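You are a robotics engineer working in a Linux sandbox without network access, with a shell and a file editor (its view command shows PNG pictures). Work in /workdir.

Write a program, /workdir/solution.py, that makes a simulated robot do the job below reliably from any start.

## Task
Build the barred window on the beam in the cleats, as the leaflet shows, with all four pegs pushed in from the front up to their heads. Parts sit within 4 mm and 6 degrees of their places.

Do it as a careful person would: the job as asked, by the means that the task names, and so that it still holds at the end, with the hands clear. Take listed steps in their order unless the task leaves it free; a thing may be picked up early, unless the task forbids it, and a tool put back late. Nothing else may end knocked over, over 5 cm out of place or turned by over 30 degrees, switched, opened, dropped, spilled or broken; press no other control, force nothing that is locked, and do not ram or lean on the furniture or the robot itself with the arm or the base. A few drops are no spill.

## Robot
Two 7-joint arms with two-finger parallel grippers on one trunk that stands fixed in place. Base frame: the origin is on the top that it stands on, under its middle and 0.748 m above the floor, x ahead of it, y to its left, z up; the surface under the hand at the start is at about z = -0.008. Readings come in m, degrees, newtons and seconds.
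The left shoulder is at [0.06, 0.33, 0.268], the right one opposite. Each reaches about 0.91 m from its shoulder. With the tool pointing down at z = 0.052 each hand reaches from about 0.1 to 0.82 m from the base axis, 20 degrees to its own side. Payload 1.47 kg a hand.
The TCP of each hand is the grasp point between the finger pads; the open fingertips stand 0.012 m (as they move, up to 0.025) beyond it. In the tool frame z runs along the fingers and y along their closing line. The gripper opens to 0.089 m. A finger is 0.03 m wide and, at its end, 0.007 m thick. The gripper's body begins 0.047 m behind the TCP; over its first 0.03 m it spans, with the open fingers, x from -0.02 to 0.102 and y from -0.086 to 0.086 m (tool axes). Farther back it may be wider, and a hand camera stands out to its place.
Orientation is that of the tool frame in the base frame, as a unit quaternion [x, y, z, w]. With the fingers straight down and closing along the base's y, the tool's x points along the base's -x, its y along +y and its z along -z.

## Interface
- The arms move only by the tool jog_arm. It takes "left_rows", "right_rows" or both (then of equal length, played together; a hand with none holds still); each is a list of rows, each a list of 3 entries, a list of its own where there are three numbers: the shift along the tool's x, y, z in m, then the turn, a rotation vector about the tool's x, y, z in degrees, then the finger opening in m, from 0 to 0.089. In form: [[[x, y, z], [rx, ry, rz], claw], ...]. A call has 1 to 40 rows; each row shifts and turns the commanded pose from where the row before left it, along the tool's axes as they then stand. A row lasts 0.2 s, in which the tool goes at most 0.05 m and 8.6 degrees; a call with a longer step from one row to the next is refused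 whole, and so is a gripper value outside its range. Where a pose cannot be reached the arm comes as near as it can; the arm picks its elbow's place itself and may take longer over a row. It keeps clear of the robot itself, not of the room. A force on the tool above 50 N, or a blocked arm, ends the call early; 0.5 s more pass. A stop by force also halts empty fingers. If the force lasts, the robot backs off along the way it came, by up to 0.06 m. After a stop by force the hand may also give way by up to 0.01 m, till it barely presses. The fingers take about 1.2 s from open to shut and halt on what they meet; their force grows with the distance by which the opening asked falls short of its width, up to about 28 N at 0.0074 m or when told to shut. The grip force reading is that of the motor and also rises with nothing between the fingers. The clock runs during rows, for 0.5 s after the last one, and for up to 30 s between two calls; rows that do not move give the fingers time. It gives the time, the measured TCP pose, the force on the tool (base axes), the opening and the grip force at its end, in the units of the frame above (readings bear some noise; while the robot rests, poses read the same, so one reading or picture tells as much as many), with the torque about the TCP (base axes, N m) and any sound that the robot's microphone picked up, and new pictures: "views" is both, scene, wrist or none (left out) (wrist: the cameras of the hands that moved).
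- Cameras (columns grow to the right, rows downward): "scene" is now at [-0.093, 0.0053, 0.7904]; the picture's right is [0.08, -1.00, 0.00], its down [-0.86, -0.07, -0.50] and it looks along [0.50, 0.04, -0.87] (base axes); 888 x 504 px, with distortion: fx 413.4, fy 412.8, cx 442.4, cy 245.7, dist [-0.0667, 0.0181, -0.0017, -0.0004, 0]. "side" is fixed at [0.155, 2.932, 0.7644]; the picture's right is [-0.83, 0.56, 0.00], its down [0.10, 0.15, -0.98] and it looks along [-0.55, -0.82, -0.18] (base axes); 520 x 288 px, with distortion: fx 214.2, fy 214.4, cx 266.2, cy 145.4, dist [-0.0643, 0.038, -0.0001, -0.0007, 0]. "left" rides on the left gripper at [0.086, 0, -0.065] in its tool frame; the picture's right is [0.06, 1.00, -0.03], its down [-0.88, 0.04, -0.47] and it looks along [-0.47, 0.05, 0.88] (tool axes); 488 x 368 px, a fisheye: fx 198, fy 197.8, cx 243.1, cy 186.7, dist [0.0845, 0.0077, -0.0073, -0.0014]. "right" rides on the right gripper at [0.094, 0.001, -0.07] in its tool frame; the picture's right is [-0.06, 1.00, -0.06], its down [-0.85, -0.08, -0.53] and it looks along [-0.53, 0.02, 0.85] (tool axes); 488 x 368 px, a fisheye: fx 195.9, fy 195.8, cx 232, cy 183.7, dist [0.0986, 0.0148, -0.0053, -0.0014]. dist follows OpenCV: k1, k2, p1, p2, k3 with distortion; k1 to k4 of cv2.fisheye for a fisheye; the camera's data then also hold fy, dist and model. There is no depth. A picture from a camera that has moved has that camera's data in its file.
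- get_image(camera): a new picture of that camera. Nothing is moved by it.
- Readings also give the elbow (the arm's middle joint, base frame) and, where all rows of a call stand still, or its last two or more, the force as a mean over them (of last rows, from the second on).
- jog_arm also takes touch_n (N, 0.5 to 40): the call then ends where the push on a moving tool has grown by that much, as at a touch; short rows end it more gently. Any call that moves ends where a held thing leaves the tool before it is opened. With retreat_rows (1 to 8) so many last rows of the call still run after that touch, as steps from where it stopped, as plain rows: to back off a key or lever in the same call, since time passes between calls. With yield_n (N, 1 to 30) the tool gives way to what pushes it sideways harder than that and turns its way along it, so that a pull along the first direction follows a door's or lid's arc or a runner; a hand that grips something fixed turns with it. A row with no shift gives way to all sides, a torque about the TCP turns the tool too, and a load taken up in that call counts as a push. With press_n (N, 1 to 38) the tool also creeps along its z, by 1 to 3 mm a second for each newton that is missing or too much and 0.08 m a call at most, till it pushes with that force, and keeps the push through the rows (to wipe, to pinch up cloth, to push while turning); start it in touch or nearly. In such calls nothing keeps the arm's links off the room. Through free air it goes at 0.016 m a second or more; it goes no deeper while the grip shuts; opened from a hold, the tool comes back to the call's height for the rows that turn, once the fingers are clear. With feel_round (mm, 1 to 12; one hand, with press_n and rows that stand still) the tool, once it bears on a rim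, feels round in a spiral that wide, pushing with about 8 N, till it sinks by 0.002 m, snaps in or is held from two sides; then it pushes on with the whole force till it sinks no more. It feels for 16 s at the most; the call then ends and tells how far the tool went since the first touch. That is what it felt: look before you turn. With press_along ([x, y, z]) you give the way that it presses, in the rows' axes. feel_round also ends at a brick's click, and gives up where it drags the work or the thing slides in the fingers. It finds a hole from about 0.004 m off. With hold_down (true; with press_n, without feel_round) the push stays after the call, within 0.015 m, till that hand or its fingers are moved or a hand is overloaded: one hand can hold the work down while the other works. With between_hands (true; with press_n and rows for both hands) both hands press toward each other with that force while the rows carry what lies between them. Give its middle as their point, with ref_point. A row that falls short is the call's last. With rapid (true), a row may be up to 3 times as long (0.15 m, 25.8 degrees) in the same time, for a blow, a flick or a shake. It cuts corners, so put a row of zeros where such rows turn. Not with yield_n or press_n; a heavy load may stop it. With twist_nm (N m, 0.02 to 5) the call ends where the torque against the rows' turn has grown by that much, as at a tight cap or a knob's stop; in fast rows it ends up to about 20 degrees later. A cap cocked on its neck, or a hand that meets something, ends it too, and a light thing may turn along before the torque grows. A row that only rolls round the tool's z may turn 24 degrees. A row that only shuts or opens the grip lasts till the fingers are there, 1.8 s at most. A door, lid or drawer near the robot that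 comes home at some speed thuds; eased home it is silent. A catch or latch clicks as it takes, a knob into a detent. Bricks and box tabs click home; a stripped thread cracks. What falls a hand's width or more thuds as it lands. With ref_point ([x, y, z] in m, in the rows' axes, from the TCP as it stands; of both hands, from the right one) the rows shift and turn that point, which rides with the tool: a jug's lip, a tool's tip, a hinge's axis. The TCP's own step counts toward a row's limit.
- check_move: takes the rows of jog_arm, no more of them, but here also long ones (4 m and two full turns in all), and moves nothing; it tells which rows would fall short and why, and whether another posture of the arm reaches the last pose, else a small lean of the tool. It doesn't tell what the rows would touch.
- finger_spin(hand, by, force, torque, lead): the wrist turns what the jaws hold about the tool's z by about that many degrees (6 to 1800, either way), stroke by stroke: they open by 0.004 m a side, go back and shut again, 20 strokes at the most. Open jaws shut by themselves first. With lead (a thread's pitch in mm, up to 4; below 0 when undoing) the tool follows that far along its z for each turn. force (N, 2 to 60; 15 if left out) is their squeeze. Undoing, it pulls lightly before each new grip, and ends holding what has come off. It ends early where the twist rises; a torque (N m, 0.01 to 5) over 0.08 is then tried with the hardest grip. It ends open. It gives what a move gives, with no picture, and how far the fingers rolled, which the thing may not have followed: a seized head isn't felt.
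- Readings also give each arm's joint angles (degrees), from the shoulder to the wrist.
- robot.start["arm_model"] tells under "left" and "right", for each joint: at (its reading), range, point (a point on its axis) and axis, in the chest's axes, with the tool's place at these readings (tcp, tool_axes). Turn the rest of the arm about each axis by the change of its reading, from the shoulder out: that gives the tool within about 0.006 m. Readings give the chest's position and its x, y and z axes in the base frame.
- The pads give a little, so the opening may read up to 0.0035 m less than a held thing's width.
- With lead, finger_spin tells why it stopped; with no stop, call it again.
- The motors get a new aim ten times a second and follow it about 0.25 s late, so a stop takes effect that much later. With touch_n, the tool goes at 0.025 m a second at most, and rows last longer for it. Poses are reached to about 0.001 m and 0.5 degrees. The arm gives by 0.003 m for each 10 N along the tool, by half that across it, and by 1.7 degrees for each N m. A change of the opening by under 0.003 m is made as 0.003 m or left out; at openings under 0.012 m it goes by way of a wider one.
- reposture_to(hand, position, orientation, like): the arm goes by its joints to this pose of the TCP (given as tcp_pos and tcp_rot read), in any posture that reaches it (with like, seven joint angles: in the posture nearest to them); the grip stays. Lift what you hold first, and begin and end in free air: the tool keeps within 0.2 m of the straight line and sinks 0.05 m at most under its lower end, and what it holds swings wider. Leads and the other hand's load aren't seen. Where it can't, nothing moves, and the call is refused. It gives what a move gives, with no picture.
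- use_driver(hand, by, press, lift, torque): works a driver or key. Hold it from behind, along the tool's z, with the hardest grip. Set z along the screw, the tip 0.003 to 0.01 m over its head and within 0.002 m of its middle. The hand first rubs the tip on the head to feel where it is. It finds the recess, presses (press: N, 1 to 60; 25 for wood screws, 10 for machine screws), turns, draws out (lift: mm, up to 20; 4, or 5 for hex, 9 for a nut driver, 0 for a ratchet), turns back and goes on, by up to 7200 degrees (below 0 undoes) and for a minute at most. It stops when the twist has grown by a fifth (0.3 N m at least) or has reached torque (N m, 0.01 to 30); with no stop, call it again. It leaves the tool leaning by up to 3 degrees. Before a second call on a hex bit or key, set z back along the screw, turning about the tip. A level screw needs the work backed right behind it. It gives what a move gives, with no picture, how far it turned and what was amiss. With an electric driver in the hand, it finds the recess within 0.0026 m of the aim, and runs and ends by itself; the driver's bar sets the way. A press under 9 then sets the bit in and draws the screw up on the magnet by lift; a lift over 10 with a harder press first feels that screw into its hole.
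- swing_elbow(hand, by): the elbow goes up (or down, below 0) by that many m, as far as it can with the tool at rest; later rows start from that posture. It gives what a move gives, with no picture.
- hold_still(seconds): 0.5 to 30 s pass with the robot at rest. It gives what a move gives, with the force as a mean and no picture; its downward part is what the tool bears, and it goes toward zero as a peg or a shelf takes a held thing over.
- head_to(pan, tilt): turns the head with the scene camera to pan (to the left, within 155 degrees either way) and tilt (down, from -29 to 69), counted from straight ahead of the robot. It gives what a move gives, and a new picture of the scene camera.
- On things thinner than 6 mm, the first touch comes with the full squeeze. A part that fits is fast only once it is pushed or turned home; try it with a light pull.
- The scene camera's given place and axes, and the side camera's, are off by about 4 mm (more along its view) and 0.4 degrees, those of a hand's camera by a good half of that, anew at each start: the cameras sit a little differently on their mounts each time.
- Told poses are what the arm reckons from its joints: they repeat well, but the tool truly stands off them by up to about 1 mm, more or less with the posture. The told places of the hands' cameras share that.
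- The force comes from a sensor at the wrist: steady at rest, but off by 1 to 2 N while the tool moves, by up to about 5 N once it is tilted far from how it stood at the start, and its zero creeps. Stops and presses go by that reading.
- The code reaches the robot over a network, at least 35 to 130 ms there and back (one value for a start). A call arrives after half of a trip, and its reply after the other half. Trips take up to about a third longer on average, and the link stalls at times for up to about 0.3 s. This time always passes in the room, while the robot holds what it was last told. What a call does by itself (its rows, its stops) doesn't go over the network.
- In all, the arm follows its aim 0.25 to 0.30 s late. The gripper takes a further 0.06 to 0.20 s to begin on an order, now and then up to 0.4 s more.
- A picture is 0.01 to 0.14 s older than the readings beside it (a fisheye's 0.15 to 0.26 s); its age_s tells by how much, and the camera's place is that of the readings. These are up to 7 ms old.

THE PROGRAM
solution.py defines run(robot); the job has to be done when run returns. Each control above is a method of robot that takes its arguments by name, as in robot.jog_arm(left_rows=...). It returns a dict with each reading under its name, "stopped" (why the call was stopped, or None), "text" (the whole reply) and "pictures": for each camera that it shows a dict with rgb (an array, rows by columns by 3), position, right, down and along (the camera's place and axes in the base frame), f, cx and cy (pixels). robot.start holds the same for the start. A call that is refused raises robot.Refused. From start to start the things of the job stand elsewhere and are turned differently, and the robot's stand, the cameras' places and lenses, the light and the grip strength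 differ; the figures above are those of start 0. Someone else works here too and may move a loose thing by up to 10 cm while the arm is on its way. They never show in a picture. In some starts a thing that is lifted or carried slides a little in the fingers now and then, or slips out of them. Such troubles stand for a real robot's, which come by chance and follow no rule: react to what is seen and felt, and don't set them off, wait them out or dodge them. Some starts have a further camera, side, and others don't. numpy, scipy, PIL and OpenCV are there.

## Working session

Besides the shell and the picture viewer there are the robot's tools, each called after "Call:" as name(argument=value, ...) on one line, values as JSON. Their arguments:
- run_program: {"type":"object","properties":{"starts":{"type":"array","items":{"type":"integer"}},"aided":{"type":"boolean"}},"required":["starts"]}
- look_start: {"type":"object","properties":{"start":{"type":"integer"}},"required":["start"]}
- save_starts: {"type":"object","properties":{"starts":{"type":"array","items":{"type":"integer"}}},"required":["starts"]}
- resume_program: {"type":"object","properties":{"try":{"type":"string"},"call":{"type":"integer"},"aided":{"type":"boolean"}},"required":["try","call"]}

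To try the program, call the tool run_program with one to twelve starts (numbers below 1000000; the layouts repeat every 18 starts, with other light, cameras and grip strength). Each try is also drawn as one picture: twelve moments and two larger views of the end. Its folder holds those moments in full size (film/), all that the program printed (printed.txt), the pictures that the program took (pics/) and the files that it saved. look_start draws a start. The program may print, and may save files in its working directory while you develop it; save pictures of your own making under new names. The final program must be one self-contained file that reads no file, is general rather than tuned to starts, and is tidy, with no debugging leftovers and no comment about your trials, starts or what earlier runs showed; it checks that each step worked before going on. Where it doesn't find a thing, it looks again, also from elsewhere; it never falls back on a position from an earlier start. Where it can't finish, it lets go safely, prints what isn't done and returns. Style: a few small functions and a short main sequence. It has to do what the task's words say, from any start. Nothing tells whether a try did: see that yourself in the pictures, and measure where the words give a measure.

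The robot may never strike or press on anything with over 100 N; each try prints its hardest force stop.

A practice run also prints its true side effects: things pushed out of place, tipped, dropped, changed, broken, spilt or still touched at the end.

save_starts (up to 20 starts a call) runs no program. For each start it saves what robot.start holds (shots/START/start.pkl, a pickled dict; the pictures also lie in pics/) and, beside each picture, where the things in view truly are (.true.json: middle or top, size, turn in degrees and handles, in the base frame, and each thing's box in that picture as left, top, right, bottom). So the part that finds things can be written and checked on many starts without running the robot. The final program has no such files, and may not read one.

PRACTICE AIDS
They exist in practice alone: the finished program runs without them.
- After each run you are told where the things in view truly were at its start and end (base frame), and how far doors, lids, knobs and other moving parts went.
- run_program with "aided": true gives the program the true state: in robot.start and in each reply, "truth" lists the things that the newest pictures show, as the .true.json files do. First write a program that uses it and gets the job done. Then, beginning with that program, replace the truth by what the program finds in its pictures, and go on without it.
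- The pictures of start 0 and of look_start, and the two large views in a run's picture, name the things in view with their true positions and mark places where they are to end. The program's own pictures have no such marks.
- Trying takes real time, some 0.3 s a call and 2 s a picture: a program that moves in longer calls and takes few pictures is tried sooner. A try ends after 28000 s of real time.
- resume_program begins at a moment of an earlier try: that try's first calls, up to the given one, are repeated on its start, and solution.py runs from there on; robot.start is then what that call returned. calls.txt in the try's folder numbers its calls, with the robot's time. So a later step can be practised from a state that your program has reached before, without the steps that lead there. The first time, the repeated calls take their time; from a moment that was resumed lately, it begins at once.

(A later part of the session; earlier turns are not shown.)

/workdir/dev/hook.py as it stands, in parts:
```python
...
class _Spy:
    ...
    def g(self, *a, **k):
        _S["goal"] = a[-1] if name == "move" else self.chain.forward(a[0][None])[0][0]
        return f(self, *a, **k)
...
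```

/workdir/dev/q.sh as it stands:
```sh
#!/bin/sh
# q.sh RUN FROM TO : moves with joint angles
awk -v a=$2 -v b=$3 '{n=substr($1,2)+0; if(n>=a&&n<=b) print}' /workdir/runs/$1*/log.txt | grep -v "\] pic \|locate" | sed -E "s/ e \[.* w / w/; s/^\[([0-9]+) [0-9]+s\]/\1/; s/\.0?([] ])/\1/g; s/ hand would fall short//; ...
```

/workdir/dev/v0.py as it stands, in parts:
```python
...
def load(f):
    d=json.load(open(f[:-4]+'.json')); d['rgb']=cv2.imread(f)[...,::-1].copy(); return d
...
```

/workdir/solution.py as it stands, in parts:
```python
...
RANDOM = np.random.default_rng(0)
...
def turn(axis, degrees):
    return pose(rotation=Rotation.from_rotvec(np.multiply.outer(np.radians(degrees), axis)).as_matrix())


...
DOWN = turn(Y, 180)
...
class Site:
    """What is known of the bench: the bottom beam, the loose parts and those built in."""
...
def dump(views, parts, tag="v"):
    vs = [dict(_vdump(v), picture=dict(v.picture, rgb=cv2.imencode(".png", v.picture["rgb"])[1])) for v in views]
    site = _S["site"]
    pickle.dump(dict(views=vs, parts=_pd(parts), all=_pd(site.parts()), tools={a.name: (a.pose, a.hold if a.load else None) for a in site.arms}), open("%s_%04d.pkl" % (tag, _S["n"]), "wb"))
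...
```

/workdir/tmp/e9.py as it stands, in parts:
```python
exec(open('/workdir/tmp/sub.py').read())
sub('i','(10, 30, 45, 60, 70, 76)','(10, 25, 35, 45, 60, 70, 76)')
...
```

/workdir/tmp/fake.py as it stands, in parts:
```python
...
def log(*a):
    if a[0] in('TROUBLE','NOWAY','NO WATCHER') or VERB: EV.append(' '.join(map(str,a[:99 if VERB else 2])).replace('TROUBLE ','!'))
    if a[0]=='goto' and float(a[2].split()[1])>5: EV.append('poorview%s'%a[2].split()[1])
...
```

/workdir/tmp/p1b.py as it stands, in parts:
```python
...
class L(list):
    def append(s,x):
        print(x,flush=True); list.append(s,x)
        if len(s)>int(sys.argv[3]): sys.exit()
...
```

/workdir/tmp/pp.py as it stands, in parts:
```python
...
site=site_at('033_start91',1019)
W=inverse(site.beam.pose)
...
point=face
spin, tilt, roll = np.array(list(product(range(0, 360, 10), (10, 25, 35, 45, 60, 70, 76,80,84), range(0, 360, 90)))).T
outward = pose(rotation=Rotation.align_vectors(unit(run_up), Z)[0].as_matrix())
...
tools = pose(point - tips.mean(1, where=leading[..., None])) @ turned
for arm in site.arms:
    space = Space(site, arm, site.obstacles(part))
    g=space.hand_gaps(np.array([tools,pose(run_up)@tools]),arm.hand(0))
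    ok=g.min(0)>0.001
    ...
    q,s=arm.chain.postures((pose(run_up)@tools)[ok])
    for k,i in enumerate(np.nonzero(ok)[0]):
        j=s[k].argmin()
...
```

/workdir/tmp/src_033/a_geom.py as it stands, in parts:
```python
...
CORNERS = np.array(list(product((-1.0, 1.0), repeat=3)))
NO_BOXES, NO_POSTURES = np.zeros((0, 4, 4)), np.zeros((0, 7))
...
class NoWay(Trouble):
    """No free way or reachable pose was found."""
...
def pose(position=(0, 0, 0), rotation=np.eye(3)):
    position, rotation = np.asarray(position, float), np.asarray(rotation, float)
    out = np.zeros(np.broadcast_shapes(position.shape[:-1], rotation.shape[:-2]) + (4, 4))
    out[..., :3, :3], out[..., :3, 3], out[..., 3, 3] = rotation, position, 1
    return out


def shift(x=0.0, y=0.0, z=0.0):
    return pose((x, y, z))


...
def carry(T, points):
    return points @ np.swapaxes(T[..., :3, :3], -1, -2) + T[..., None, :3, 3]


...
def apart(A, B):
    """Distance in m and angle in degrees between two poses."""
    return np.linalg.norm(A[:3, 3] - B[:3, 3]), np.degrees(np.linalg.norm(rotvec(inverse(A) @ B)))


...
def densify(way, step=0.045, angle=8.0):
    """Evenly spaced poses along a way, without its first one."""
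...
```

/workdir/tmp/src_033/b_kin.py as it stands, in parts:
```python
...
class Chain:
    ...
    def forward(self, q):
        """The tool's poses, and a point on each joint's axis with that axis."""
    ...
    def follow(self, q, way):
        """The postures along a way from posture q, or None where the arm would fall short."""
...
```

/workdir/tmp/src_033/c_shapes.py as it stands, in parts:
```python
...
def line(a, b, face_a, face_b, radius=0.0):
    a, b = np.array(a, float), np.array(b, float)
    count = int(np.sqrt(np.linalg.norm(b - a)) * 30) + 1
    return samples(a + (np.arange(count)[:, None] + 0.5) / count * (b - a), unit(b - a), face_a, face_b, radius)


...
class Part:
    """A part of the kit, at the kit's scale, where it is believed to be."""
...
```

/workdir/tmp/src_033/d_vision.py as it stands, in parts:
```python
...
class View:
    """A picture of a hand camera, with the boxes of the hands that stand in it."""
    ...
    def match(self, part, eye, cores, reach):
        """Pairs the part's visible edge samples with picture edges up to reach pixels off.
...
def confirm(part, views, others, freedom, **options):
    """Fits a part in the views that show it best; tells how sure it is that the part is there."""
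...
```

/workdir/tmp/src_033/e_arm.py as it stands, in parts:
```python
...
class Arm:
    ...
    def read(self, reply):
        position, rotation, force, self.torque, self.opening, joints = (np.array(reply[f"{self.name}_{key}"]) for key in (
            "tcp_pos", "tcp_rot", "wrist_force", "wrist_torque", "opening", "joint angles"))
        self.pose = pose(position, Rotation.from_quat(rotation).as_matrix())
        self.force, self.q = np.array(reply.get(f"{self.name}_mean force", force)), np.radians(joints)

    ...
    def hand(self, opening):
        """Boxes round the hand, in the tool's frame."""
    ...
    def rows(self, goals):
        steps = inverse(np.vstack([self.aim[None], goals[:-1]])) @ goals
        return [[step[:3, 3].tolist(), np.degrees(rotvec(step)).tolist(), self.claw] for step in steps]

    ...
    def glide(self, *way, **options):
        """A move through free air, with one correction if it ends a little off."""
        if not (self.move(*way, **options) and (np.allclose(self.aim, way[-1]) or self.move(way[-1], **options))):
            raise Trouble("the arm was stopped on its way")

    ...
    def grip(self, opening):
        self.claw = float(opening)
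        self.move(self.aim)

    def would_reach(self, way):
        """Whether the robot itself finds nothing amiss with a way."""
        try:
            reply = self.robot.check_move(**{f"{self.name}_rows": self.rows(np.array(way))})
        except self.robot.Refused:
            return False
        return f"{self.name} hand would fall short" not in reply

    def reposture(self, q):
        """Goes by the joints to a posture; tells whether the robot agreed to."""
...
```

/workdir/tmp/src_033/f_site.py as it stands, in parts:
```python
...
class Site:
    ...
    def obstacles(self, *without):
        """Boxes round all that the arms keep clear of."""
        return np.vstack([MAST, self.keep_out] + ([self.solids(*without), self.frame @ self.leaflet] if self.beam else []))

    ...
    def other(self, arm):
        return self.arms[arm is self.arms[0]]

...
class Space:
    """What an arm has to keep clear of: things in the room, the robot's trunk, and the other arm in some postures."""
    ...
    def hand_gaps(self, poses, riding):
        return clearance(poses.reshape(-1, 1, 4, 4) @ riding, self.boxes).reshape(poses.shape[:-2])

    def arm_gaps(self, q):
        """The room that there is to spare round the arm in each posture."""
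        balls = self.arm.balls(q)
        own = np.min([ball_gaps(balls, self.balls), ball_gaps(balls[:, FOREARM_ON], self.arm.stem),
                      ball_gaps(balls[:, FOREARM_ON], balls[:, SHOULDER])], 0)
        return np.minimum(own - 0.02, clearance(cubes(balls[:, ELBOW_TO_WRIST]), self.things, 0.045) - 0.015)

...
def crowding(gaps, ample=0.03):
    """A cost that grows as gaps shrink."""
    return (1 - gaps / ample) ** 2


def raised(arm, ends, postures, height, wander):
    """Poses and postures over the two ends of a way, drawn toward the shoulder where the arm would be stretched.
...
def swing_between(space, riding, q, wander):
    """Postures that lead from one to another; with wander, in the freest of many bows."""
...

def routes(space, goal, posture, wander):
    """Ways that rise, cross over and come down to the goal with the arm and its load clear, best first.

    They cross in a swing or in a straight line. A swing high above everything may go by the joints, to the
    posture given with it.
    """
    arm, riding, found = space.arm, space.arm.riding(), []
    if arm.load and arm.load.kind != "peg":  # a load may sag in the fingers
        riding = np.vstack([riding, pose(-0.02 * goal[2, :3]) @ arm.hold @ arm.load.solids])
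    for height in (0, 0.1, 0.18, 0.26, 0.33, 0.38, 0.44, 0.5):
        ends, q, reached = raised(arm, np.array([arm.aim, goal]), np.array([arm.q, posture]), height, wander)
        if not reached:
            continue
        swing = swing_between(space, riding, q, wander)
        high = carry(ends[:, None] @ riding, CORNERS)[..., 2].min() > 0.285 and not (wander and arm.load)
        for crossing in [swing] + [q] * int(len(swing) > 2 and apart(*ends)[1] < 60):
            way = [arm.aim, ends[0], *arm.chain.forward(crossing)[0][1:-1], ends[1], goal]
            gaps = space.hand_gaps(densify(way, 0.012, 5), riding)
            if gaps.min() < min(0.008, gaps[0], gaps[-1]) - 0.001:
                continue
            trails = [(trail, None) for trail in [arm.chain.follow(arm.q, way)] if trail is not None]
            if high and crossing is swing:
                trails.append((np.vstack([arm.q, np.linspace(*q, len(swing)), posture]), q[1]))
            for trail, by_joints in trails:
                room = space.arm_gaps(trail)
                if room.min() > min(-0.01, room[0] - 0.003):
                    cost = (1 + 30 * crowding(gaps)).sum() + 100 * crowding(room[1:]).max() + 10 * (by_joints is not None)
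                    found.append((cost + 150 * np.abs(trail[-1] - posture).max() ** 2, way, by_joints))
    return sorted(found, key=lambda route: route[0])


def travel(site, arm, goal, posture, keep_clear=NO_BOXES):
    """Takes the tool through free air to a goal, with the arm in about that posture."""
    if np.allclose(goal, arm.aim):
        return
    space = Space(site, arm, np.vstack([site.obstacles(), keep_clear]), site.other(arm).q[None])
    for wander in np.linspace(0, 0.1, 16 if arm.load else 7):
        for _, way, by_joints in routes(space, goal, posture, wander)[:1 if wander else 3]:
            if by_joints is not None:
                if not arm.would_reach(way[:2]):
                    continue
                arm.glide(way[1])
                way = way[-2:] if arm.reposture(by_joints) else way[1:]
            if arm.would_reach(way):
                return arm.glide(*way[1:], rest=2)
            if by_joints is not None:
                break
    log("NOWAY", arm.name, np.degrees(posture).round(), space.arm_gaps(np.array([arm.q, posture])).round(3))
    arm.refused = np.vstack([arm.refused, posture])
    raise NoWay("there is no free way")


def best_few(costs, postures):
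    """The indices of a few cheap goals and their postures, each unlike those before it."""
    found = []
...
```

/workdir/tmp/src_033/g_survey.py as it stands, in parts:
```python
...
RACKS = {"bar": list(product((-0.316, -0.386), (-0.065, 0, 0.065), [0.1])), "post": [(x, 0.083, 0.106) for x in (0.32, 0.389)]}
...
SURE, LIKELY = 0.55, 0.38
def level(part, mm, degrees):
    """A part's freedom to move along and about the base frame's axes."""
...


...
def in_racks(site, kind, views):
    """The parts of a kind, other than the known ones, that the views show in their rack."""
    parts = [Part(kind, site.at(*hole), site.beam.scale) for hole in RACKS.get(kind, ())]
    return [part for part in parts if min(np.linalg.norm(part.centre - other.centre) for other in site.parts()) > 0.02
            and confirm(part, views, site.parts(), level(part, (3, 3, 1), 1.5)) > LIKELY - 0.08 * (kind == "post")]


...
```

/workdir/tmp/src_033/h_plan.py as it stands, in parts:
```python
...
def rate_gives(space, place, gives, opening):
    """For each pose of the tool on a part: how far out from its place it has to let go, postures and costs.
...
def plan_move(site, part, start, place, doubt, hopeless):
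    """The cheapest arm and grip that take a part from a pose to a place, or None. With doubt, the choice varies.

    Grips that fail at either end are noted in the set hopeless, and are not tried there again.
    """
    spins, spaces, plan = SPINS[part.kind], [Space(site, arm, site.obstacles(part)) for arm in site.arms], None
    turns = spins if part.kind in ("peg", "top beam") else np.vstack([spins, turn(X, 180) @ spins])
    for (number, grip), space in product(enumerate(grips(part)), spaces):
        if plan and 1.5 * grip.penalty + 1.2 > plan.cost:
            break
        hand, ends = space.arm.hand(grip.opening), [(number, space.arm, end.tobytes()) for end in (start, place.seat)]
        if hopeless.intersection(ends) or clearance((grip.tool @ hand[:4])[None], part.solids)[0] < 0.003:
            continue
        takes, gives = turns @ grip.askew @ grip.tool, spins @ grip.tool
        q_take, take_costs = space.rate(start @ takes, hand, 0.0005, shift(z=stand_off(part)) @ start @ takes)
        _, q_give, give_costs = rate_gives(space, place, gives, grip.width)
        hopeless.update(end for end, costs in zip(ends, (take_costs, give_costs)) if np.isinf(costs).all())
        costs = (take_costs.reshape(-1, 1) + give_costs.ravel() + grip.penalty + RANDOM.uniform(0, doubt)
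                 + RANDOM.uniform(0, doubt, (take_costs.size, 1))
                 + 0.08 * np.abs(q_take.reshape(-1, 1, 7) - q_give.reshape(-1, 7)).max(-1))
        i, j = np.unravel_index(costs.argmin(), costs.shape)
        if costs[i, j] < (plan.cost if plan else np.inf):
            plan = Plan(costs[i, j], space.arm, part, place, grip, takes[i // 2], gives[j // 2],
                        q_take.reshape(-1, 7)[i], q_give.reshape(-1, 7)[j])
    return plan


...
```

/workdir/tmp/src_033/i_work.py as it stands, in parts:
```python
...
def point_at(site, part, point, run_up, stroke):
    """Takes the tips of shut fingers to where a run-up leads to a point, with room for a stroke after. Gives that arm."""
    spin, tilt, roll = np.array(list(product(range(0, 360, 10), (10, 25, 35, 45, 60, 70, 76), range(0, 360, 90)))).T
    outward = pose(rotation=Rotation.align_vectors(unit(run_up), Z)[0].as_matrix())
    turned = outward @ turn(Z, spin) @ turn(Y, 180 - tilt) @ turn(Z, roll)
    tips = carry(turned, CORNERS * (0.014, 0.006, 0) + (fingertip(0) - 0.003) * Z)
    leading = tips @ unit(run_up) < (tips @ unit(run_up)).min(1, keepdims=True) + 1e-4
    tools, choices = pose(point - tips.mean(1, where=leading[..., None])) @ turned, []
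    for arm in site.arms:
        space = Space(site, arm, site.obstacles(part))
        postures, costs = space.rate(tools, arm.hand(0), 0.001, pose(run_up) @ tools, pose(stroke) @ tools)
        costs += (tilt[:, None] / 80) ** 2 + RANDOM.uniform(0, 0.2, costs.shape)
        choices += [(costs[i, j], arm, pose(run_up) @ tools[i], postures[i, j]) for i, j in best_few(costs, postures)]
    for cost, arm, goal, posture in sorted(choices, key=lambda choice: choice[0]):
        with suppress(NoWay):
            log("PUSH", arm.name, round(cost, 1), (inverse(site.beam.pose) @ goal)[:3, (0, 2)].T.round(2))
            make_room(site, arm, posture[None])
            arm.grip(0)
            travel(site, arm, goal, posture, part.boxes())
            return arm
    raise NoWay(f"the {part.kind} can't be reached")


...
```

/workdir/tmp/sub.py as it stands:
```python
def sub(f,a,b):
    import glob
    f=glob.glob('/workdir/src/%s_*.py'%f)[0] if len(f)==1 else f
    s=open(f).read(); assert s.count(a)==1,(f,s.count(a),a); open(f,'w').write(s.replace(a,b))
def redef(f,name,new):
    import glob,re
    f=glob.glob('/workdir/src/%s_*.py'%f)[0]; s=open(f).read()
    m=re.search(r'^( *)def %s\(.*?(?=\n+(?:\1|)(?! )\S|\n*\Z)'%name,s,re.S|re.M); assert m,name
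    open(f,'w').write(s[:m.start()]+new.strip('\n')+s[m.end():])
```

```bash
cd /workdir && dev/q.sh 033_start80 1236 1366 170 | grep -v "touch_n" | awk 'NR<=75'
```

```text
1237 jog right 1 p [553.1 174.7 344.7] t0 w57 q [2 -8 -4 106 -1 83 -62]
1238 rep right 0 p [-50.3 -129.1 404.9] t47 w57 q [168 30 -101 109 29 32 2]
1239 check right ['right: row 2 (row 2: meet the other arm; short by 0.267 m and 0 degrees; another posture)']
1239 NOWAY right [97 38 -16 115 41 -19 -13] [-0.001 0.022]
1239 goto right 0.3 2.2 194 82
1241 jog right 2 p [-50.1 -129 492.1] t47 w57 q [164 29 -103 94 25 46 4]
1242 rep right 0 p [31.3 -111.7 492.2] t66 w57 q [56 -5 -1 96 -131 -38 125]
1244 jog right 10 p [30.8 -111.7 134.6] t66 w57 q [66 27 -6 146 -28 -61 7]
1246 sight peg 0.67 [] dhold [4.4 1 -0.6] [1.1 -6.1 1] drift [[0 0 0]]
1246 TROUBLE the peg can't be brought to its place as it is held
1247 jog left 1 p [-183.7 -88.6 46] t52 w16 q [-69 40 15 129 -160 -60 17]
1247 goto right 0 0 87 112
1249 jog right 5 p [31 -111.3 321.9] t66 w57 q [60 -5 -6 139 -64 -32 44]
1250 rep right 0 p [539.1 159.7 359.8] t0 w57 q [0 -11 0 106 0 85 120]
1252 jog right 3 p [538.7 160 359.6] t0 w57 q [0 -11 0 106 0 85 120]
1254 jog left 21 p [-274 377.8 403.2] t65 w16 q [40 39 -82 77 -128 -31 102]
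1255 jog left 20 p [60.7 88.4 63.4] t30 w16 q [39 58 -25 72 -162 -85 167]
1257 jog left 1 p [61 88.3 33.2] t30 w23.7 q [44 64 -36 72 -152 -84 161]
1258 jog left 7 p [63.8 94.3 77.5] t30 w23.7 q [46 62 -42 70 -150 -90 159]
1258 goto right 0 0 85 108
1258 goto left 0 0.2 1551 1234
1260 jog left 39 p [23.7 118.6 205.1] t2 w23.7 q [21 -10 -1 130 2 58 119]
1261 goto left 0.1 0.6 1639 841
1263 jog left 16 p [214 71.9 144.1] t50 w23.7 q [50 40 12 80 -32 106 153]
1264 goto left 0 0.2 1630 858
1266 jog left 8 p [143.6 164.2 163.7] t36 w23.7 q [34 37 9 76 -22 100 154]
1267 goto right 0 0 70 83
1267 goto left 0.3 0.9 315 481
1269 jog left 7 p [105.2 99.9 116.6] t18 w23.7 q [26 13 10 117 -10 67 161]
1270 goto left 0 0.3 566 950
1272 jog left 34 p [54.3 87 115.3] t21 w23.7 q [16 11 11 120 -4 71 -2]
1273 goto left 0.1 0.3 404 646
1275 jog left 23 p [75.4 109.4 103.6] t6 w23.7 q [20 1 6 138 8 40 108]
1276 PLAN peg right cost 7.4 from [-0.086 -0.105 0.006] to [0.465 0.203 -0.001] tilts 12 12 toolx [-1 0.2 0.2] [79 42 -2 92 -11 38 68] [5 18 1 132 24 28 -91]
1276 goto left 0.3 0 182 198
1278 jog left 5 p [75.8 108.9 321.6] t6 w23.7 q [18 -12 6 113 7 76 111]
1279 rep left 0 p [-405 -336.3 359.6] t0 w23.7 q [12 -83 -35 116 -50 132 -172]
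1281 jog left 3 p [-405 -336.2 359.7] t0 w23.7 q [12 -83 -35 116 -50 132 -172]
1282 jog right 1 p [538.5 159.9 359.8] t0 w28.8 q [0 -11 0 106 0 85 120]
1282 NOWAY right [79 42 -2 92 -11 38 68] [0.03 0.022]
1282 TROUBLE there is no free way
1282 PLAN peg left cost 8.4 from [-0.086 -0.105 0.006] to [-0.45 -0.144 -0.001] tilts 12 12 toolx [-0.4 0.9 0.2] [51 -11 -7 169 145 -23 -85] [-68 1 0 158 33 15 -74]
1282 goto right 0 0 91 118
1283 jog left 1 p [-405 -336.2 359.7] t0 w28.8 q [12 -83 -35 116 -50 132 -172]
1283 NOWAY left [51 -11 -7 169 145 -23 -85] [0.03 0.022]
1283 TROUBLE there is no free way
1283 PLAN peg right cost 8.9 from [-0.086 -0.105 0.006] to [0.504 0.098 -0.001] tilts 4 0 toolx [0.7 -0.7 -0] [74 46 1 83 3 49 -126] [5 3 0 152 -0 24 143]
1283 goto left 0.3 0 176 298
1285 jog left 1 p [-405 -336.2 359.7] t0 w28.8 q [12 -83 -35 116 -50 132 -172]
1286 rep left 0 p [-366.4 -433.4 359.9] t0 w28.8 q [-9 -82 -35 117 -50 132 -172]
1288 jog left 3 p [-366.7 -433.1 359.9] t0 w28.8 q [-9 -82 -35 117 -50 132 -172]
1289 jog right 1 p [538.5 159.8 359.7] t0 w22.7 q [0 -11 0 106 0 85 120]
1291 jog right 1 p [538.5 159.8 359.7] t0 w22.7 q [0 -11 0 106 0 85 120]
1292 rep right 0 p [-34.6 -120.8 322.2] t3 w22.7 q [72 24 2 69 1 85 -124]
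1293 check right ['right: row 2 (row 2: meet the other arm; short by 0.146 m and 0 degrees; another posture)']
1295 jog right 1 p [-32.2 -136.3 314.9] t3 w22.7 q [73 22 3 73 1 82 -122]
1296 rep right 0 p [-36.8 -125.6 323.6] t3 w22.7 q [73 24 3 68 1 85 -123]
1297 check right ['right: row 2 (row 2: meet the other arm; short by 0.151 m and 0 degrees; another posture)']
1299 jog right 1 p [-35.3 -133.5 331] t3 w22.7 q [73 24 3 68 1 86 -122]
1300 rep right 0 p [-26.2 -131.4 359.4] t3 w22.7 q [73 23 4 64 1 90 -122]
1301 check right ['right: row 2 (row 2: meet the other arm; short by 0.156 m and 0 degrees; another posture)']
1303 jog right 1 p [1.7 -119 370.3] t4 w22.7 q [70 17 3 71 2 89 -125]
1304 rep right 0 p [-19.1 -103.6 355.7] t4 w22.7 q [70 23 3 65 1 89 -125]
1305 check right ['right: row 2 (row 2: meet the other arm; short by 0.13 m and 0 degrees; another posture)']
1307 jog right 2 p [-19.2 -67.9 386.9] t4 w22.7 q [67 30 3 49 1 99 -128]
1308 rep right 0 p [-42.5 -148.8 340.6] t4 w22.7 q [73 25 6 64 0 88 -120]
1309 check right ['right: row 2 (row 2: meet the other arm; short by 0.171 m and 0 degrees; another posture)']
1311 jog right 2 p [2.8 -173.1 366.9] t4 w22.7 q [73 14 7 76 1 87 -119]
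1312 rep right 0 p [-64.6 -137.4 351.9] t4 w22.7 q [75 34 3 48 1 95 -121]
1313 check right ['right: row 2 (row 2: meet the other arm; short by 0.159 m and 0 degrees; another posture)']
1315 jog right 4 p [37.5 -191.8 440.9] t4 w22.7 q [76 11 5 67 1 99 -117]
1316 rep right 0 p [-30.7 -147.4 337] t4 w22.7 q [73 22 5 70 0 86 -121]
1317 check right ['right: row 2 (row 2: meet the other arm; short by 0.172 m and 0 degrees; another posture)']
1317 NOWAY right [74 46 1 83 3 49 -126] [0.03 0.002]
1317 TROUBLE there is no free way
```

```bash
cd /workdir && cat dev/show.py | head -20; cat > tmp/rk.py <<'E'
exec(open('/workdir/dev/lib.py').read())
for f in sorted(glob.glob('runs/02[6-9]*/l_*.pkl')+glob.glob('runs/033*/l_*.pkl')):
    D=pickle.load(open(f,'rb'))
    if not ((D['parts'] and D['parts'][0][0]=='bar') or ('start91' in f and not D['parts'])): continue
    mk=lambda l:[Part(k,np.array(p),s) for k,p,s in l]
    views=[View(dict(v['picture'],rgb=cv2.imdecode(v['picture']['rgb'],1)),types.SimpleNamespace(name=v['arm'],camera_error=v['err']),v['hands']) for v in D['views']]
    al=mk(D['all']); beam=al[0]; out=[]
    for h in RACKS['bar']:
        p=Part('bar',beam.pose@shift(*np.multiply(h,beam.scale)),beam.scale)
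        others=[o for o in al if np.linalg.norm(o.centre-p.centre)>0.02]
        out.append('%s%.2f'%('K' if len(others)<len(al) else ' ',confirm(p,views,others,level(p,(3,3,1),1.5))))
    print(f[5:],len(views),*out)
E
OMP_NUM_THREADS=1 python tmp/rk.py
```

```text
# show.py scale cols dumps...
exec(open('/workdir/dev/lib.py').read())
ims=[]
for f in sys.argv[3:]:
    views,parts,allp,tools=load_dump(f)
    ims+=[overlay(v,parts,float(sys.argv[1])) for v in views]
sheet(ims,int(sys.argv[2]))
027_start49/l_0566.pkl 6  0.11  0.12  0.10  0.07  0.10  0.11
027_start49/l_0599.pkl 6  0.09  0.12  0.08  0.08  0.10  0.09
027_start55/l_0300.pkl 24 K0.59  0.57 K0.55 K0.56 K0.58 K0.64
027_start55/l_0559.pkl 6  0.13  0.06  0.08 K0.35  0.06  0.13
027_start55/l_0657.pkl 6  0.12  0.08  0.07  0.07  0.05  0.10
027_start55/l_0755.pkl 24  0.10  0.07  0.07  0.09  0.05  0.07
027_start55/l_0851.pkl 24  0.09  0.09  0.08  0.07  0.10  0.06
027_start55/l_0875.pkl 6  0.05  0.06  0.07  0.05  0.06  0.06
027_start55/l_0893.pkl 6  0.11  0.04  0.06  0.06  0.05  0.07
027_start55/l_0932.pkl 9  0.11  0.03  0.08  0.09  0.05  0.11
028_start51/l_0448.pkl 3  0.06  0.07  0.09  0.07  0.09  0.59
028_start58/l_0258.pkl 6 K0.55  0.16 K0.46 K0.45 K0.43 K0.53
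029_start76/l_0278.pkl 6 K0.46  0.13  0.07 K0.40 K0.36 K0.38
029_start76/l_0337.pkl 3  0.10  0.07  0.08 K0.41  0.43 K0.44
033_start60/l_0345.pkl 3  0.08  0.09  0.12 K0.52  0.52 K0.50
033_start91/l_0303.pkl 24 K0.46 K0.44 K0.43 K0.40 K0.40  0.35
033_start91/l_0576.pkl 3  0.13  0.09  0.07  0.05  0.04  0.43
```

```bash
cd /workdir && cat > tmp/ed.py <<'E'
exec(open('/workdir/tmp/sub.py').read())
sub('g',"""> LIKELY - 0.08 * (kind == "post")]""","""> 0.28]""")
sub('h',"""        _, q_give, give_costs = rate_gives(space, place, gives, grip.width)
""","""        slopes = np.abs(start @ takes)[:, 2, 1:2]  # of the closing line: both fingers have to pass down beside the part
        take_costs += np.where(slopes < 0.5, 10 * np.maximum(0, slopes - 0.22), np.inf)
        _, q_give, give_costs = rate_gives(space, place, gives, grip.width)
""")
sub('i',"(10, 25, 35, 45, 60, 70, 76)","(10, 25, 35, 45, 60, 70, 76, 82, 86)")
sub('e','''    def would_reach(self, way):
        """Whether the robot itself finds nothing amiss with a way."""
        try:
            reply = self.robot.check_move(**{f"{self.name}_rows": self.rows(np.array(way))})
        except self.robot.Refused:
            return False
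        return f"{self.name} hand would fall short" not in reply
''','''    def objection(self, way):
        """What the robot itself finds amiss with a way; empty if nothing."""
        try:
            reply = self.robot.check_move(**{f"{self.name}_rows": self.rows(np.array(way))})
        except self.robot.Refused:
            return "refused"
        return reply["text"] if f"{self.name} hand would fall short" in reply else ""
''')
redef('f','routes','''def routes(space, goal, posture, wander):
    """Ways that rise, cross over and come down to the goal with the arm and its load clear, best first.

    They cross in a swing or in a straight line. High above everything they may cross by the joints, to the
    posture given with them.
    """
    arm, riding, found = space.arm, space.arm.riding(), []
    if arm.load and arm.load.kind != "peg":  # a load may sag in the fingers
        riding = np.vstack([riding, pose(-0.02 * goal[2, :3]) @ arm.hold @ arm.load.solids])
    for height in (0, 0.1, 0.18, 0.26, 0.33, 0.38, 0.44, 0.5):
        ends, q, reached = raised(arm, np.array([arm.aim, goal]), np.array([arm.q, posture]), height, wander)
        if not reached:
            continue
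        swing = swing_between(space, riding, q, wander)
        crossings = [(swing, None)]
        if len(swing) > 2 and apart(*ends)[1] < 60:
            crossings.append((q, None))
        if carry(ends[:, None] @ riding, CORNERS)[..., 2].min() > 0.285 and not (wander and arm.load):
            crossings.append((np.linspace(*q, len(swing)), q[1]))
        for crossing, by_joints in crossings:
            way = [arm.aim, ends[0], *arm.chain.forward(crossing)[0][1:-1], ends[1], goal]
            gaps = space.hand_gaps(densify(way, 0.012, 5), riding)
            if gaps.min() < min(0.008, gaps[0], gaps[-1]) - 0.001:
                continue
            trail = arm.chain.follow(arm.q, way) if by_joints is None else np.vstack([arm.q, crossing, posture])
            if trail is not None and (room := space.arm_gaps(trail)).min() > min(-0.01, room[0] - 0.003):
                cost = (1 + 30 * crowding(gaps)).sum() + 100 * crowding(room[1:]).max() + 10 * (by_joints is not None)
                found.append((cost + 150 * np.abs(trail[-1] - posture).max() ** 2, way, by_joints))
    return sorted(found, key=lambda route: route[0])[:1 if wander else 3]
''')
redef('f','travel','''def travel(site, arm, goal, posture, keep_clear=NO_BOXES):
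    """Takes the tool through free air to a goal, with the arm in about that posture."""
    if np.allclose(goal, arm.aim):
        return
    space = Space(site, arm, np.vstack([site.obstacles(), keep_clear]), site.other(arm).q[None])
    objection = ""
    for wander in np.linspace(0, 0.1, 16 if arm.load else 7):
        for _, way, by_joints in routes(space, goal, posture, wander):
            if by_joints is not None:
                if arm.objection(way[:2]):
                    continue
                arm.glide(way[1])
                way = way[-2:] if arm.reposture(by_joints) else way[1:]
            if not (objection := arm.objection(way)):
                return arm.glide(*way[1:], rest=2)
            if by_joints is not None:
                break
        if "with the tool turned" in objection:  # no posture reaches the goal as it is
            break
    log("NOWAY", arm.name, np.degrees(posture).round(), space.arm_gaps(np.array([arm.q, posture])).round(3))
    arm.refused = np.vstack([arm.refused, posture])
    raise NoWay("there is no free way")
''')
E
python tmp/ed.py && grep -n would_reach src/*.py tmp/fake.py; cat tmp/fake.py; cat tmp/lim.py; sed -i 's/76,80,84/76,82,86,90/' tmp/pp.py; OMP_NUM_THREADS=1 python tmp/pp.py | sed -n '4,22p'
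```

```text
tmp/fake.py:24:Arm.move,Arm.would_reach,Arm.reposture,Arm.grip,Arm.push=_move,_would,_rep,_grip,_push
# a kinematic stand-in for the robot
exec(open('/workdir/dev/replay.py').read())
LAY={i:'021_start%d'%(36+i) for i in range(11)}; LAY.update({11:'025_start11',12:'014_start30',13:'014_start31',**{i:'025_start%d'%i for i in range(16,18)},14:'028_start50',15:'028_start51',4:'028_start58'})
EV=[]
def log(*a):
    if a[0] in('TROUBLE','NOWAY','NO WATCHER') or VERB: EV.append(' '.join(map(str,a[:99 if VERB else 2])).replace('TROUBLE ','!'))
    if a[0]=='goto' and float(a[2].split()[1])>5: EV.append('poorview%s'%a[2].split()[1])
VERB=0
def ok(arm,trail):
    sp=Space(SITE,arm,MAST,SITE.other(arm).q[None]); g=sp.arm_gaps(trail); return g.min()>min(-0.002,g[0]-0.001)
def _move(arm,*way,**k):
    t=arm.chain.follow(arm.q,[arm.aim,*way])
    if t is None or not ok(arm,t): EV.append('STOP'); return False
    arm.q=arm.chain.solve(t[-1:],way[-1],4)[0][0]; arm.aim=arm.pose=way[-1]; return True
def _would(arm,way):
    t=arm.chain.follow(arm.q,[arm.aim,*way]); r=t is not None and ok(arm,t)
    if not r: EV.append('x')
    return r
def _rep(arm,q):
    if not ok(arm,np.linspace(arm.q,q,20)): EV.append('r'); return False
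    arm.q=q; arm.aim=arm.pose=arm.chain.forward(q[None])[0][0]; return True
def _grip(arm,o): arm.opening=o if o or not (arm.load or getattr(arm,'taking',0)) else arm.width
def _push(arm,by,f,t=0): arm.move(pose(by*(1 if arm.load else 0.3))@arm.aim); arm.pushed=True
Arm.move,Arm.would_reach,Arm.reposture,Arm.grip,Arm.push=_move,_would,_rep,_grip,_push
Site.view=lambda s,a:None
confirm=lambda *a,**k:0.8
sight_in=lambda site,arm,place:place.seat
follow_board=lambda *a:None
_take,_press=take,press_home
def take(site,p):
    EV.append('%s%.1f(%.0f,%.0f%s)%s'%(p.arm.name[0].upper(),p.cost,lean(-(p.part.pose@p.take)[:3,2]),lean(-(p.place.seat@p.give)[:3,2]),',g%.1f'%p.grip.penalty if p.grip.penalty>1 else '','' if p.place.entry else 'stop'))
    p.arm.width=p.grip.width; p.arm.taking=1
    try: _take(site,p)
    finally: p.arm.taking=0
def press_home(site,part,place,f): _press(site,part,place,f); part.pose=place.seat
seen_out=lambda site,part,place,views:((part.pose-place.seat)[:3,3]@place.out if part.kind=='peg' else 0) if np.linalg.norm(np.cross((part.pose-place.seat)[:3,3],place.out))<0.005 else None
def look_for(site,p):
    if p.kind=='peg': p.pose=shift(*p.centre[:2],ground(p.centre,site.frame@FLOORS)+.0076)@turn(Z,np.degrees(np.arctan2(-p.pose[0,1],p.pose[1,1])))
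    site.lost.remove(p); site.loose.append(p); site.keep_out=NO_BOXES
save=lambda s:None
feel_length=lambda *a:None
_sd=set_down
def set_down(site,arm,place):
    p=_sd(site,arm,place); p.pose=place.seat; return p
_eh=empty_hands
def empty_hands(site):
    if sum(e[0]=="!" for e in EV)>2: raise TimeoutError
    _eh(site)
def start_site(l,upto=0):
    global SITE
    r=LAY.get(l,l); SITE=site=site_at(r,int(sorted(glob.glob('/workdir/runs/%s/state_*'%r))[0][-8:-4]))
    if r=='025_start11': site.loose.append(Part('post',site.at(.318,.083,.105),site.beam.scale))
    while missing(site,'peg'): site.loose.append(Part('peg',site.at(.045*missing(site,'peg')-.11,-.098,.008),site.beam.scale))
    for step in STEPS[:upto]:
        p=[p for p in site.loose if p.kind==step.kind][0]; site.loose.remove(p); site.built.append(p.moved(place_of(site,step).seat))
    return site
if __name__=='__main__':
  for l in sys.argv[1:]:
    K0=int(os.environ.get('K',0)); site=start_site(int(l) if l.isdigit() else l,K0); t=time.time(); out='%s n=%d:'%(l,len(site.loose))
    for k,step in enumerate(STEPS[K0:],K0):
        EV.clear()
        try:
            if step.kind=='bar': persist(site,clear_top_beam)
            persist(site,build_in,step)
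        except (Trouble,TimeoutError):
            EV[:]=EV[:8]+['FAIL']
            for a in site.arms: a.load=None
            p=([p for p in site.loose if p.kind==step.kind] or [None])[0]
            if p: site.loose.remove(p)
            site.built.append(Part(step.kind,place_of(site,step).seat,site.beam.scale))
        if len(EV)>1+(k==2) or not re.match(r'[LR][012]\.',EV[-1]) or 'g' in EV[-1]: out+=' | %d%s '%(k,step.kind[:2])+' '.join(EV)
        if os.environ.get('V'): print(k,EV[:12],round(time.time()-t),flush=True)
    print(re.sub(r'[ xr]{6,}',lambda m:'~%d '%m[0].count('x'),out.replace(' x','x').replace('NOWAY left','NL').replace('NOWAY right','NR')),'%.0fs'%(time.time()-t),flush=True)
LIMIT=500
left 11
60 270 [-0.76  0.5  -0.42] [5. 5.] [0.6 1.8] [  78.    9.    4.  170.  -41.   66. -165.] [-0.013]
60 270 [-0.67  0.5  -0.55] [5. 2.] [1.  0.6] [ 85.  40.  12. 157. 137. -48.  42.] [-0.017]
82 0 [ 0.48  0.14 -0.87] [5. 8.] [1.8 2.4] [  47.  -78.  -81.  172.  120.  -55. -146.] [0.004]
76 0 [ 0.61  0.24 -0.75] [8. 2.] [2.  1.7] [-136.   47.   73.  161.  158.  -34.  149.] [0.002]
76 90 [ 0.61  0.24 -0.75] [3. 8.] [1.6 1.9] [-135.   49.   76.  160.  156.  -34.   65.] [-0.006]
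82 0 [ 0.62  0.14 -0.77] [ 5. 12.] [1.7 1.7] [-110.  -60.   74.  178.   70.  101. -103.] [-0.042]
70 90 [ 0.71  0.34 -0.62] [4. 4.] [1.4 2.1] [-137.   57.   61.  155.  158.  -38.   52.] [-0.013]
76 0 [ 0.73  0.24 -0.64] [8. 8.] [0.8 0.8] [-65. -12.   1. 177.  39.  61. -90.] [0.014]
76 90 [ 0.73  0.24 -0.64] [4. 4.] [1.5 1.8] [-128.   55.   61.  152.  161.  -40.   54.] [-0.004]
82 0 [ 0.75  0.14 -0.65] [ 5. 10.] [0.6 0.6] [-58. -10.  -0. 175.  36.  62. -85.] [0.026]
86 0 [ 0.75  0.07 -0.65] [ 1. 10.] [0.5 0.5] [-55.  -9.  -0. 173.  34.  62. -82.] [0.03]
right 11
60 270 [-0.76  0.5  -0.42] [5. 5.] [0.  0.6] [ 91.  57.   1. 109.  40. -54. -26.] [-0.024]
60 270 [-0.67  0.5  -0.55] [5. 2.] [0.1 0.5] [ 98.  52.  -5. 108.  52. -40. -38.] [-0.023]
82 0 [ 0.48  0.14 -0.87] [5. 8.] [inf inf] [ 88.  70. -14.  38.  -0.  91.  77.] [-0.042]
76 0 [ 0.61  0.24 -0.75] [8. 2.] [inf inf] [ 92.  71. -18.  38.  -4.  95.  75.] [-0.076]
76 90 [ 0.61  0.24 -0.75] [3. 8.] [inf inf] [  72.   72.   43.   38.  -56.  104. -172.] [-0.032]
82 0 [ 0.62  0.14 -0.77] [ 5. 12.] [inf inf] [ 88.  70. -10.  38.  -5.  95.  77.] [-0.05]
```

```bash
cd /workdir && sed -i 's/Arm.move,Arm.would_reach,/Arm.move,Arm.objection,/; s/^    return r$/    return "" if r else "no"/' tmp/fake.py; cat > tmp/q4.py <<'E'
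import re,glob
for f in sorted(glob.glob('runs/0[23]*/log.txt')):
    b=[]
    for l in open(f):
        m=re.match(r'\[(\d+) \d+s\] jog (\w+) .* p \[([^\]]*)\] t(\d+) .* q \[([^\]]*)\]',l)
        if m:
            q=list(map(int,m[5].split())); p=list(map(float,m[3].split()))
            if q[3]>=170 and p[2]<80: b.append((q[3],m[1],m[2],p,m[4],q))
    if b: print(f[5:-8],*max(b))
E
python tmp/q4.py; grep -h PUSH runs/027_start55/log.txt runs/022_start1/log.txt runs/021_start37/log.txt runs/03[01]_start73/log.txt | cut -c1-100 | head; python - <<'E'
s=open('/workdir/tmp/pp.py').read()
s=s.replace("np.array(list(product(range(0, 360, 10), (10, 25, 35, 45, 60, 70, 76,82,86,90), range(0, 360, 90)))).T","np.array(list(product(range(0, 360, 3), range(50,91,3), range(0, 360, 15)))).T").replace("for arm in site.arms","for arm in site.arms[:1]")
s=s[:s.index("    for k,i in enumerate(np.nonzero")]+'''    rows=[(np.degrees(q[k,j]).round(),tilt[i],roll[i],(W@tools[i])[:3,2].round(2),(g[:,i]*1000).round(),s[k,j].round(1),space.arm_gaps(q[k,j][None]).round(3)) for k,i in enumerate(np.nonzero(ok)[0]) for j in [s[k].argmin()]]
    rows=[r for r in rows if r[-1]>0.015]
    for r in sorted(rows,key=lambda r:r[0][3])[:14]+sorted([r for r in rows if r[2]%90==0],key=lambda r:r[0][3])[:8]: print(*r)
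'''
open('/workdir/tmp/pp2.py','w').write(s)
E
OMP_NUM_THREADS=1 python tmp/pp2.py | tail -23
```

```text
021_start39 170 958 right [241.1, -91.0, 55.8] 55 [0, -8, -6, 170, 74, 58, -159]
021_start44 181 967 left [113.4, -162.4, 47.9] 14 [64, -29, 1, 181, 26, 18, 125]
021_start45 170 943 right [-1.5, -118.2, 66.2] 79 [44, -44, -120, 170, 9, 56, -145]
022_start0 181 979 left [-408.3, -152.4, 47.3] 16 [-24, -66, -58, 181, -56, 81, 124]
022_start1 181 484 right [549.4, -145.8, 32.1] 22 [29, -72, -73, 181, -65, 93, 112]
028_start56 174 510 right [152.9, -82.8, 64.7] 68 [18, -75, -127, 174, -48, 34, -91]
028_start58 172 858 left [59.5, -94.8, 62.6] 52 [94, -79, -126, 172, -114, 22, -14]
029_start53 174 908 left [-152.9, -98.8, 45.3] 20 [19, -34, -37, 174, 138, -19, 17]
029_start61 170 1154 right [-88.2, -100.9, 63.2] 53 [69, -12, 16, 170, -97, 43, 153]
033_start54 175 943 right [154.4, -102.0, 61.7] 14 [57, -24, 1, 175, -28, 22, -104]
033_start65 173 865 right [-7.4, -107.0, 63.4] 50 [-25, -17, -5, 173, 49, 63, -156]
033_start79 170 915 right [-88.8, -101.0, 61.1] 54 [72, -10, 16, 170, -96, 47, 156]
033_start80 176 1228 left [-41.2, -104.8, 63.1] 50 [-36, 22, -29, 176, -114, -51, -25]grep: runs/03[01]_start73/log.txt: No such file or directory
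```

```bash
cd /workdir && python - <<'E'
s=open('/workdir/tmp/pp2.py').read()
s=s.replace("g=space.hand_gaps(np.array([tools,pose(run_up)@tools]),arm.hand(0))","g=np.hstack([space.hand_gaps(np.array([t,pose(run_up)@t]),arm.hand(0)) for t in np.array_split(tools,60)])").replace("range(0, 360, 3)","range(0, 360, 5)")
open('/workdir/tmp/pp2.py','w').write(s)
E
OMP_NUM_THREADS=1 python tmp/pp2.py | tail -23
```

```text
feet [array([[-0.1675, -0.2144,  0.0155]]), array([[ 0.4924, -0.2247,  0.0155]])] mast [ 0.1616 -0.2797 -0.0045]
[('peg', array([-0.095, -0.097,  0.006])), ('peg', array([ 0.1  , -0.104,  0.008])), ('peg', array([ 0.044, -0.097,  0.007])), ('peg', array([-0.004, -0.082,  0.008]))]
left 204
[  47.  -88.  -87.  169.  118.  -63. -148.] 83 0 [ 0.56  0.12 -0.82] [ 3. 12.] 1.8 [0.017]
[-53.  -7.  -0. 171.  33.  62. -65.] 89 345 [ 0.76  0.02 -0.65] [4. 4.] 0.4 [0.03]
[-63.  -3.  -0. 172.  36.  63. -89.] 80 0 [ 0.8   0.17 -0.58] [2. 2.] 0.4 [0.026]
[-55.  -9.  -0. 173.  34.  62. -82.] 86 0 [ 0.75  0.07 -0.65] [ 1. 10.] 0.5 [0.03]
[-56.  -8.  -0. 173.  34.  62. -67.] 86 345 [ 0.75  0.07 -0.65] [4. 4.] 0.4 [0.03]
[-65.  -3.  -0. 173.  37.  63. -92.] 77 0 [ 0.79  0.22 -0.57] [3. 3.] 0.5 [0.02]
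[-57. -10.  -0. 174.  35.  62. -84.] 83 0 [ 0.75  0.12 -0.65] [ 4. 10.] 0.5 [0.028]
[-58.  -9.  -0. 174.  35.  61. -69.] 83 345 [ 0.75  0.12 -0.65] [4. 4.] 0.5 [0.027]
[-60. -11.  -0. 176.  37.  61. -87.] 80 0 [ 0.74  0.17 -0.64] [ 6. 10.] 0.6 [0.022]
[ -60.  -12.   -0.  176.   36.   62. -101.] 80 15 [ 0.74  0.17 -0.64] [ 3. 11.] 0.7 [0.017]
[-61. -10.  -0. 176.  37.  61. -72.] 80 345 [ 0.74  0.17 -0.64] [4. 4.] 0.6 [0.022]
[-64. -12.   0. 177.  38.  61. -89.] 77 0 [ 0.74  0.22 -0.64] [8. 9.] 0.7 [0.016]
[-64. -11.   0. 177.  38.  61. -75.] 77 345 [ 0.74  0.22 -0.64] [3. 3.] 0.7 [0.016]
[  47.  -88.  -87.  169.  118.  -63. -148.] 83 0 [ 0.56  0.12 -0.82] [ 3. 12.] 1.8 [0.017]
[-63.  -3.  -0. 172.  36.  63. -89.] 80 0 [ 0.8   0.17 -0.58] [2. 2.] 0.4 [0.026]
[-55.  -9.  -0. 173.  34.  62. -82.] 86 0 [ 0.75  0.07 -0.65] [ 1. 10.] 0.5 [0.03]
[-65.  -3.  -0. 173.  37.  63. -92.] 77 0 [ 0.79  0.22 -0.57] [3. 3.] 0.5 [0.02]
[-57. -10.  -0. 174.  35.  62. -84.] 83 0 [ 0.75  0.12 -0.65] [ 4. 10.] 0.5 [0.028]
[-60. -11.  -0. 176.  37.  61. -87.] 80 0 [ 0.74  0.17 -0.64] [ 6. 10.] 0.6 [0.022]
[-64. -12.   0. 177.  38.  61. -89.] 77 0 [ 0.74  0.22 -0.64] [8. 9.] 0.7 [0.016]
```

```bash
cd /workdir && cat > tmp/probe.py <<'E'

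import pickle
def run(robot):
    site=Site(robot); arm=site.arms[0]; out=[]
    print(robot.start['arm_model']['left']['range'])
    for k in range(500):
        d,z,el,veer=RANDOM.uniform((0.11,0.035,28,-22),(0.17,0.06,58,12)); roll=RANDOM.choice([0,90,180,270],p=[.4,.25,.1,.25])
        T=shift(0.06+d,0.33+0.012,z)@turn(Z,-veer)@turn(X,-(90-el))@DOWN@turn(Z,-90+roll)
        r=robot.check_move(left_rows=arm.rows(T[None]))
        out.append((d,z,el,veer,roll,T,r.get('left hand would fall short','')))
    pickle.dump((out,{k:v for k,v in robot.start.items()}),open('probe.pkl','wb'))
E
cat src/*.py tmp/probe.py > solution.py; python - <<'E'
import pickle,glob,numpy as np
for r in ['009_start1','021_start37','022_start1','027_start55','029_start73','033_start91']:
    f=sorted(glob.glob('/workdir/runs/%s/state_*'%r))
    if f:
        B=np.array(pickle.load(open(f[0],'rb'))['beam'][0][1]); print(r,(np.linalg.inv(B)@[.06,.33,0,1]).round(3))
E
```

```text
021_start37 [-0.167 -0.214 -0.004  1.   ]
022_start1 [-0.167 -0.215 -0.003  1.   ]
027_start55 [-0.168 -0.215 -0.004  1.   ]
029_start73 [-0.167 -0.215 -0.004  1.   ]
033_start91 [-0.167 -0.215 -0.004  1.   ]
```

Call:
run_program(starts=[91], aided=true)

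```text
start 91: the program ran to its end; ended at 47 s after 500 calls; force stops 0; side effects: none; picture: runs/034_start91/film.png
truly, at the start (base frame, m): teak window post middle [0.471, -0.131, 0.022], turned -158.0 degrees; teak window post middle [0.347, -0.284, 0.013], turned -72.0 degrees; grey window bar middle [0.209, 0.535, 0.1], turned 138.0 degrees; grey window bar middle [0.271, 0.536, 0.1], turned 149.0 degrees; grey window bar middle [0.334, 0.537, 0.1], turned -171.0 degrees; grey window bar middle [0.21, 0.468, 0.1], turned 156.0 degrees; grey window bar middle [0.272, 0.469, 0.1], turned -47.0 degrees; grey window bar middle [0.335, 0.47, 0.1], turned 96.0 degrees; black bar collar middle [0.198, -0.049, 0.025], turned 160.0 degrees; black bar collar middle [0.082, -0.033, 0.017], turned 142.0 degrees; black tie strap middle [0.435, 0.317, 0.021], turned 87.0 degrees; black bar collar middle [0.179, -0.242, 0.025], turned 72.0 degrees; black bar collar middle [0.265, -0.187, 0.025], turned 132.0 degrees; black tie strap middle [0.441, 0.024, 0.021], turned -90.0 degrees; teak top beam middle [0.375, 0.17, 0.023], turned 86.0 degrees; bamboo peg middle [0.202, 0.255, 0.012], turned -102.0 degrees
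truly, at the end (base frame, m): teak window post middle [0.471, -0.131, 0.022], turned -158.0 degrees; teak window post middle [0.347, -0.284, 0.013], turned -72.0 degrees; grey window bar middle [0.209, 0.535, 0.1], turned 138.0 degrees; grey window bar middle [0.271, 0.536, 0.1], turned 149.0 degrees; grey window bar middle [0.334, 0.537, 0.1], turned -171.0 degrees; grey window bar middle [0.21, 0.468, 0.1], turned 156.0 degrees; grey window bar middle [0.272, 0.469, 0.1], turned -47.0 degrees; grey window bar middle [0.335, 0.47, 0.1], turned 96.0 degrees; black bar collar middle [0.198, -0.049, 0.025], turned 160.0 degrees; black bar collar middle [0.082, -0.033, 0.017], turned 142.0 degrees; black tie strap middle [0.435, 0.317, 0.021], turned 87.0 degrees; black bar collar middle [0.179, -0.242, 0.025], turned 72.0 degrees; black bar collar middle [0.265, -0.187, 0.025], turned 132.0 degrees; black tie strap middle [0.441, 0.024, 0.021], turned -90.0 degrees; teak top beam middle [0.375, 0.17, 0.023], turned 86.0 degrees; bamboo peg middle [0.202, 0.255, 0.012], turned -102.0 degrees
[[-175.0, 175.0], [-116.0, 118.0], [-175.0, 175.0], [-3.0, 181.0], [-175.0, 175.0], [-95.0, 178.0], [-175.0, 175.0]]
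```

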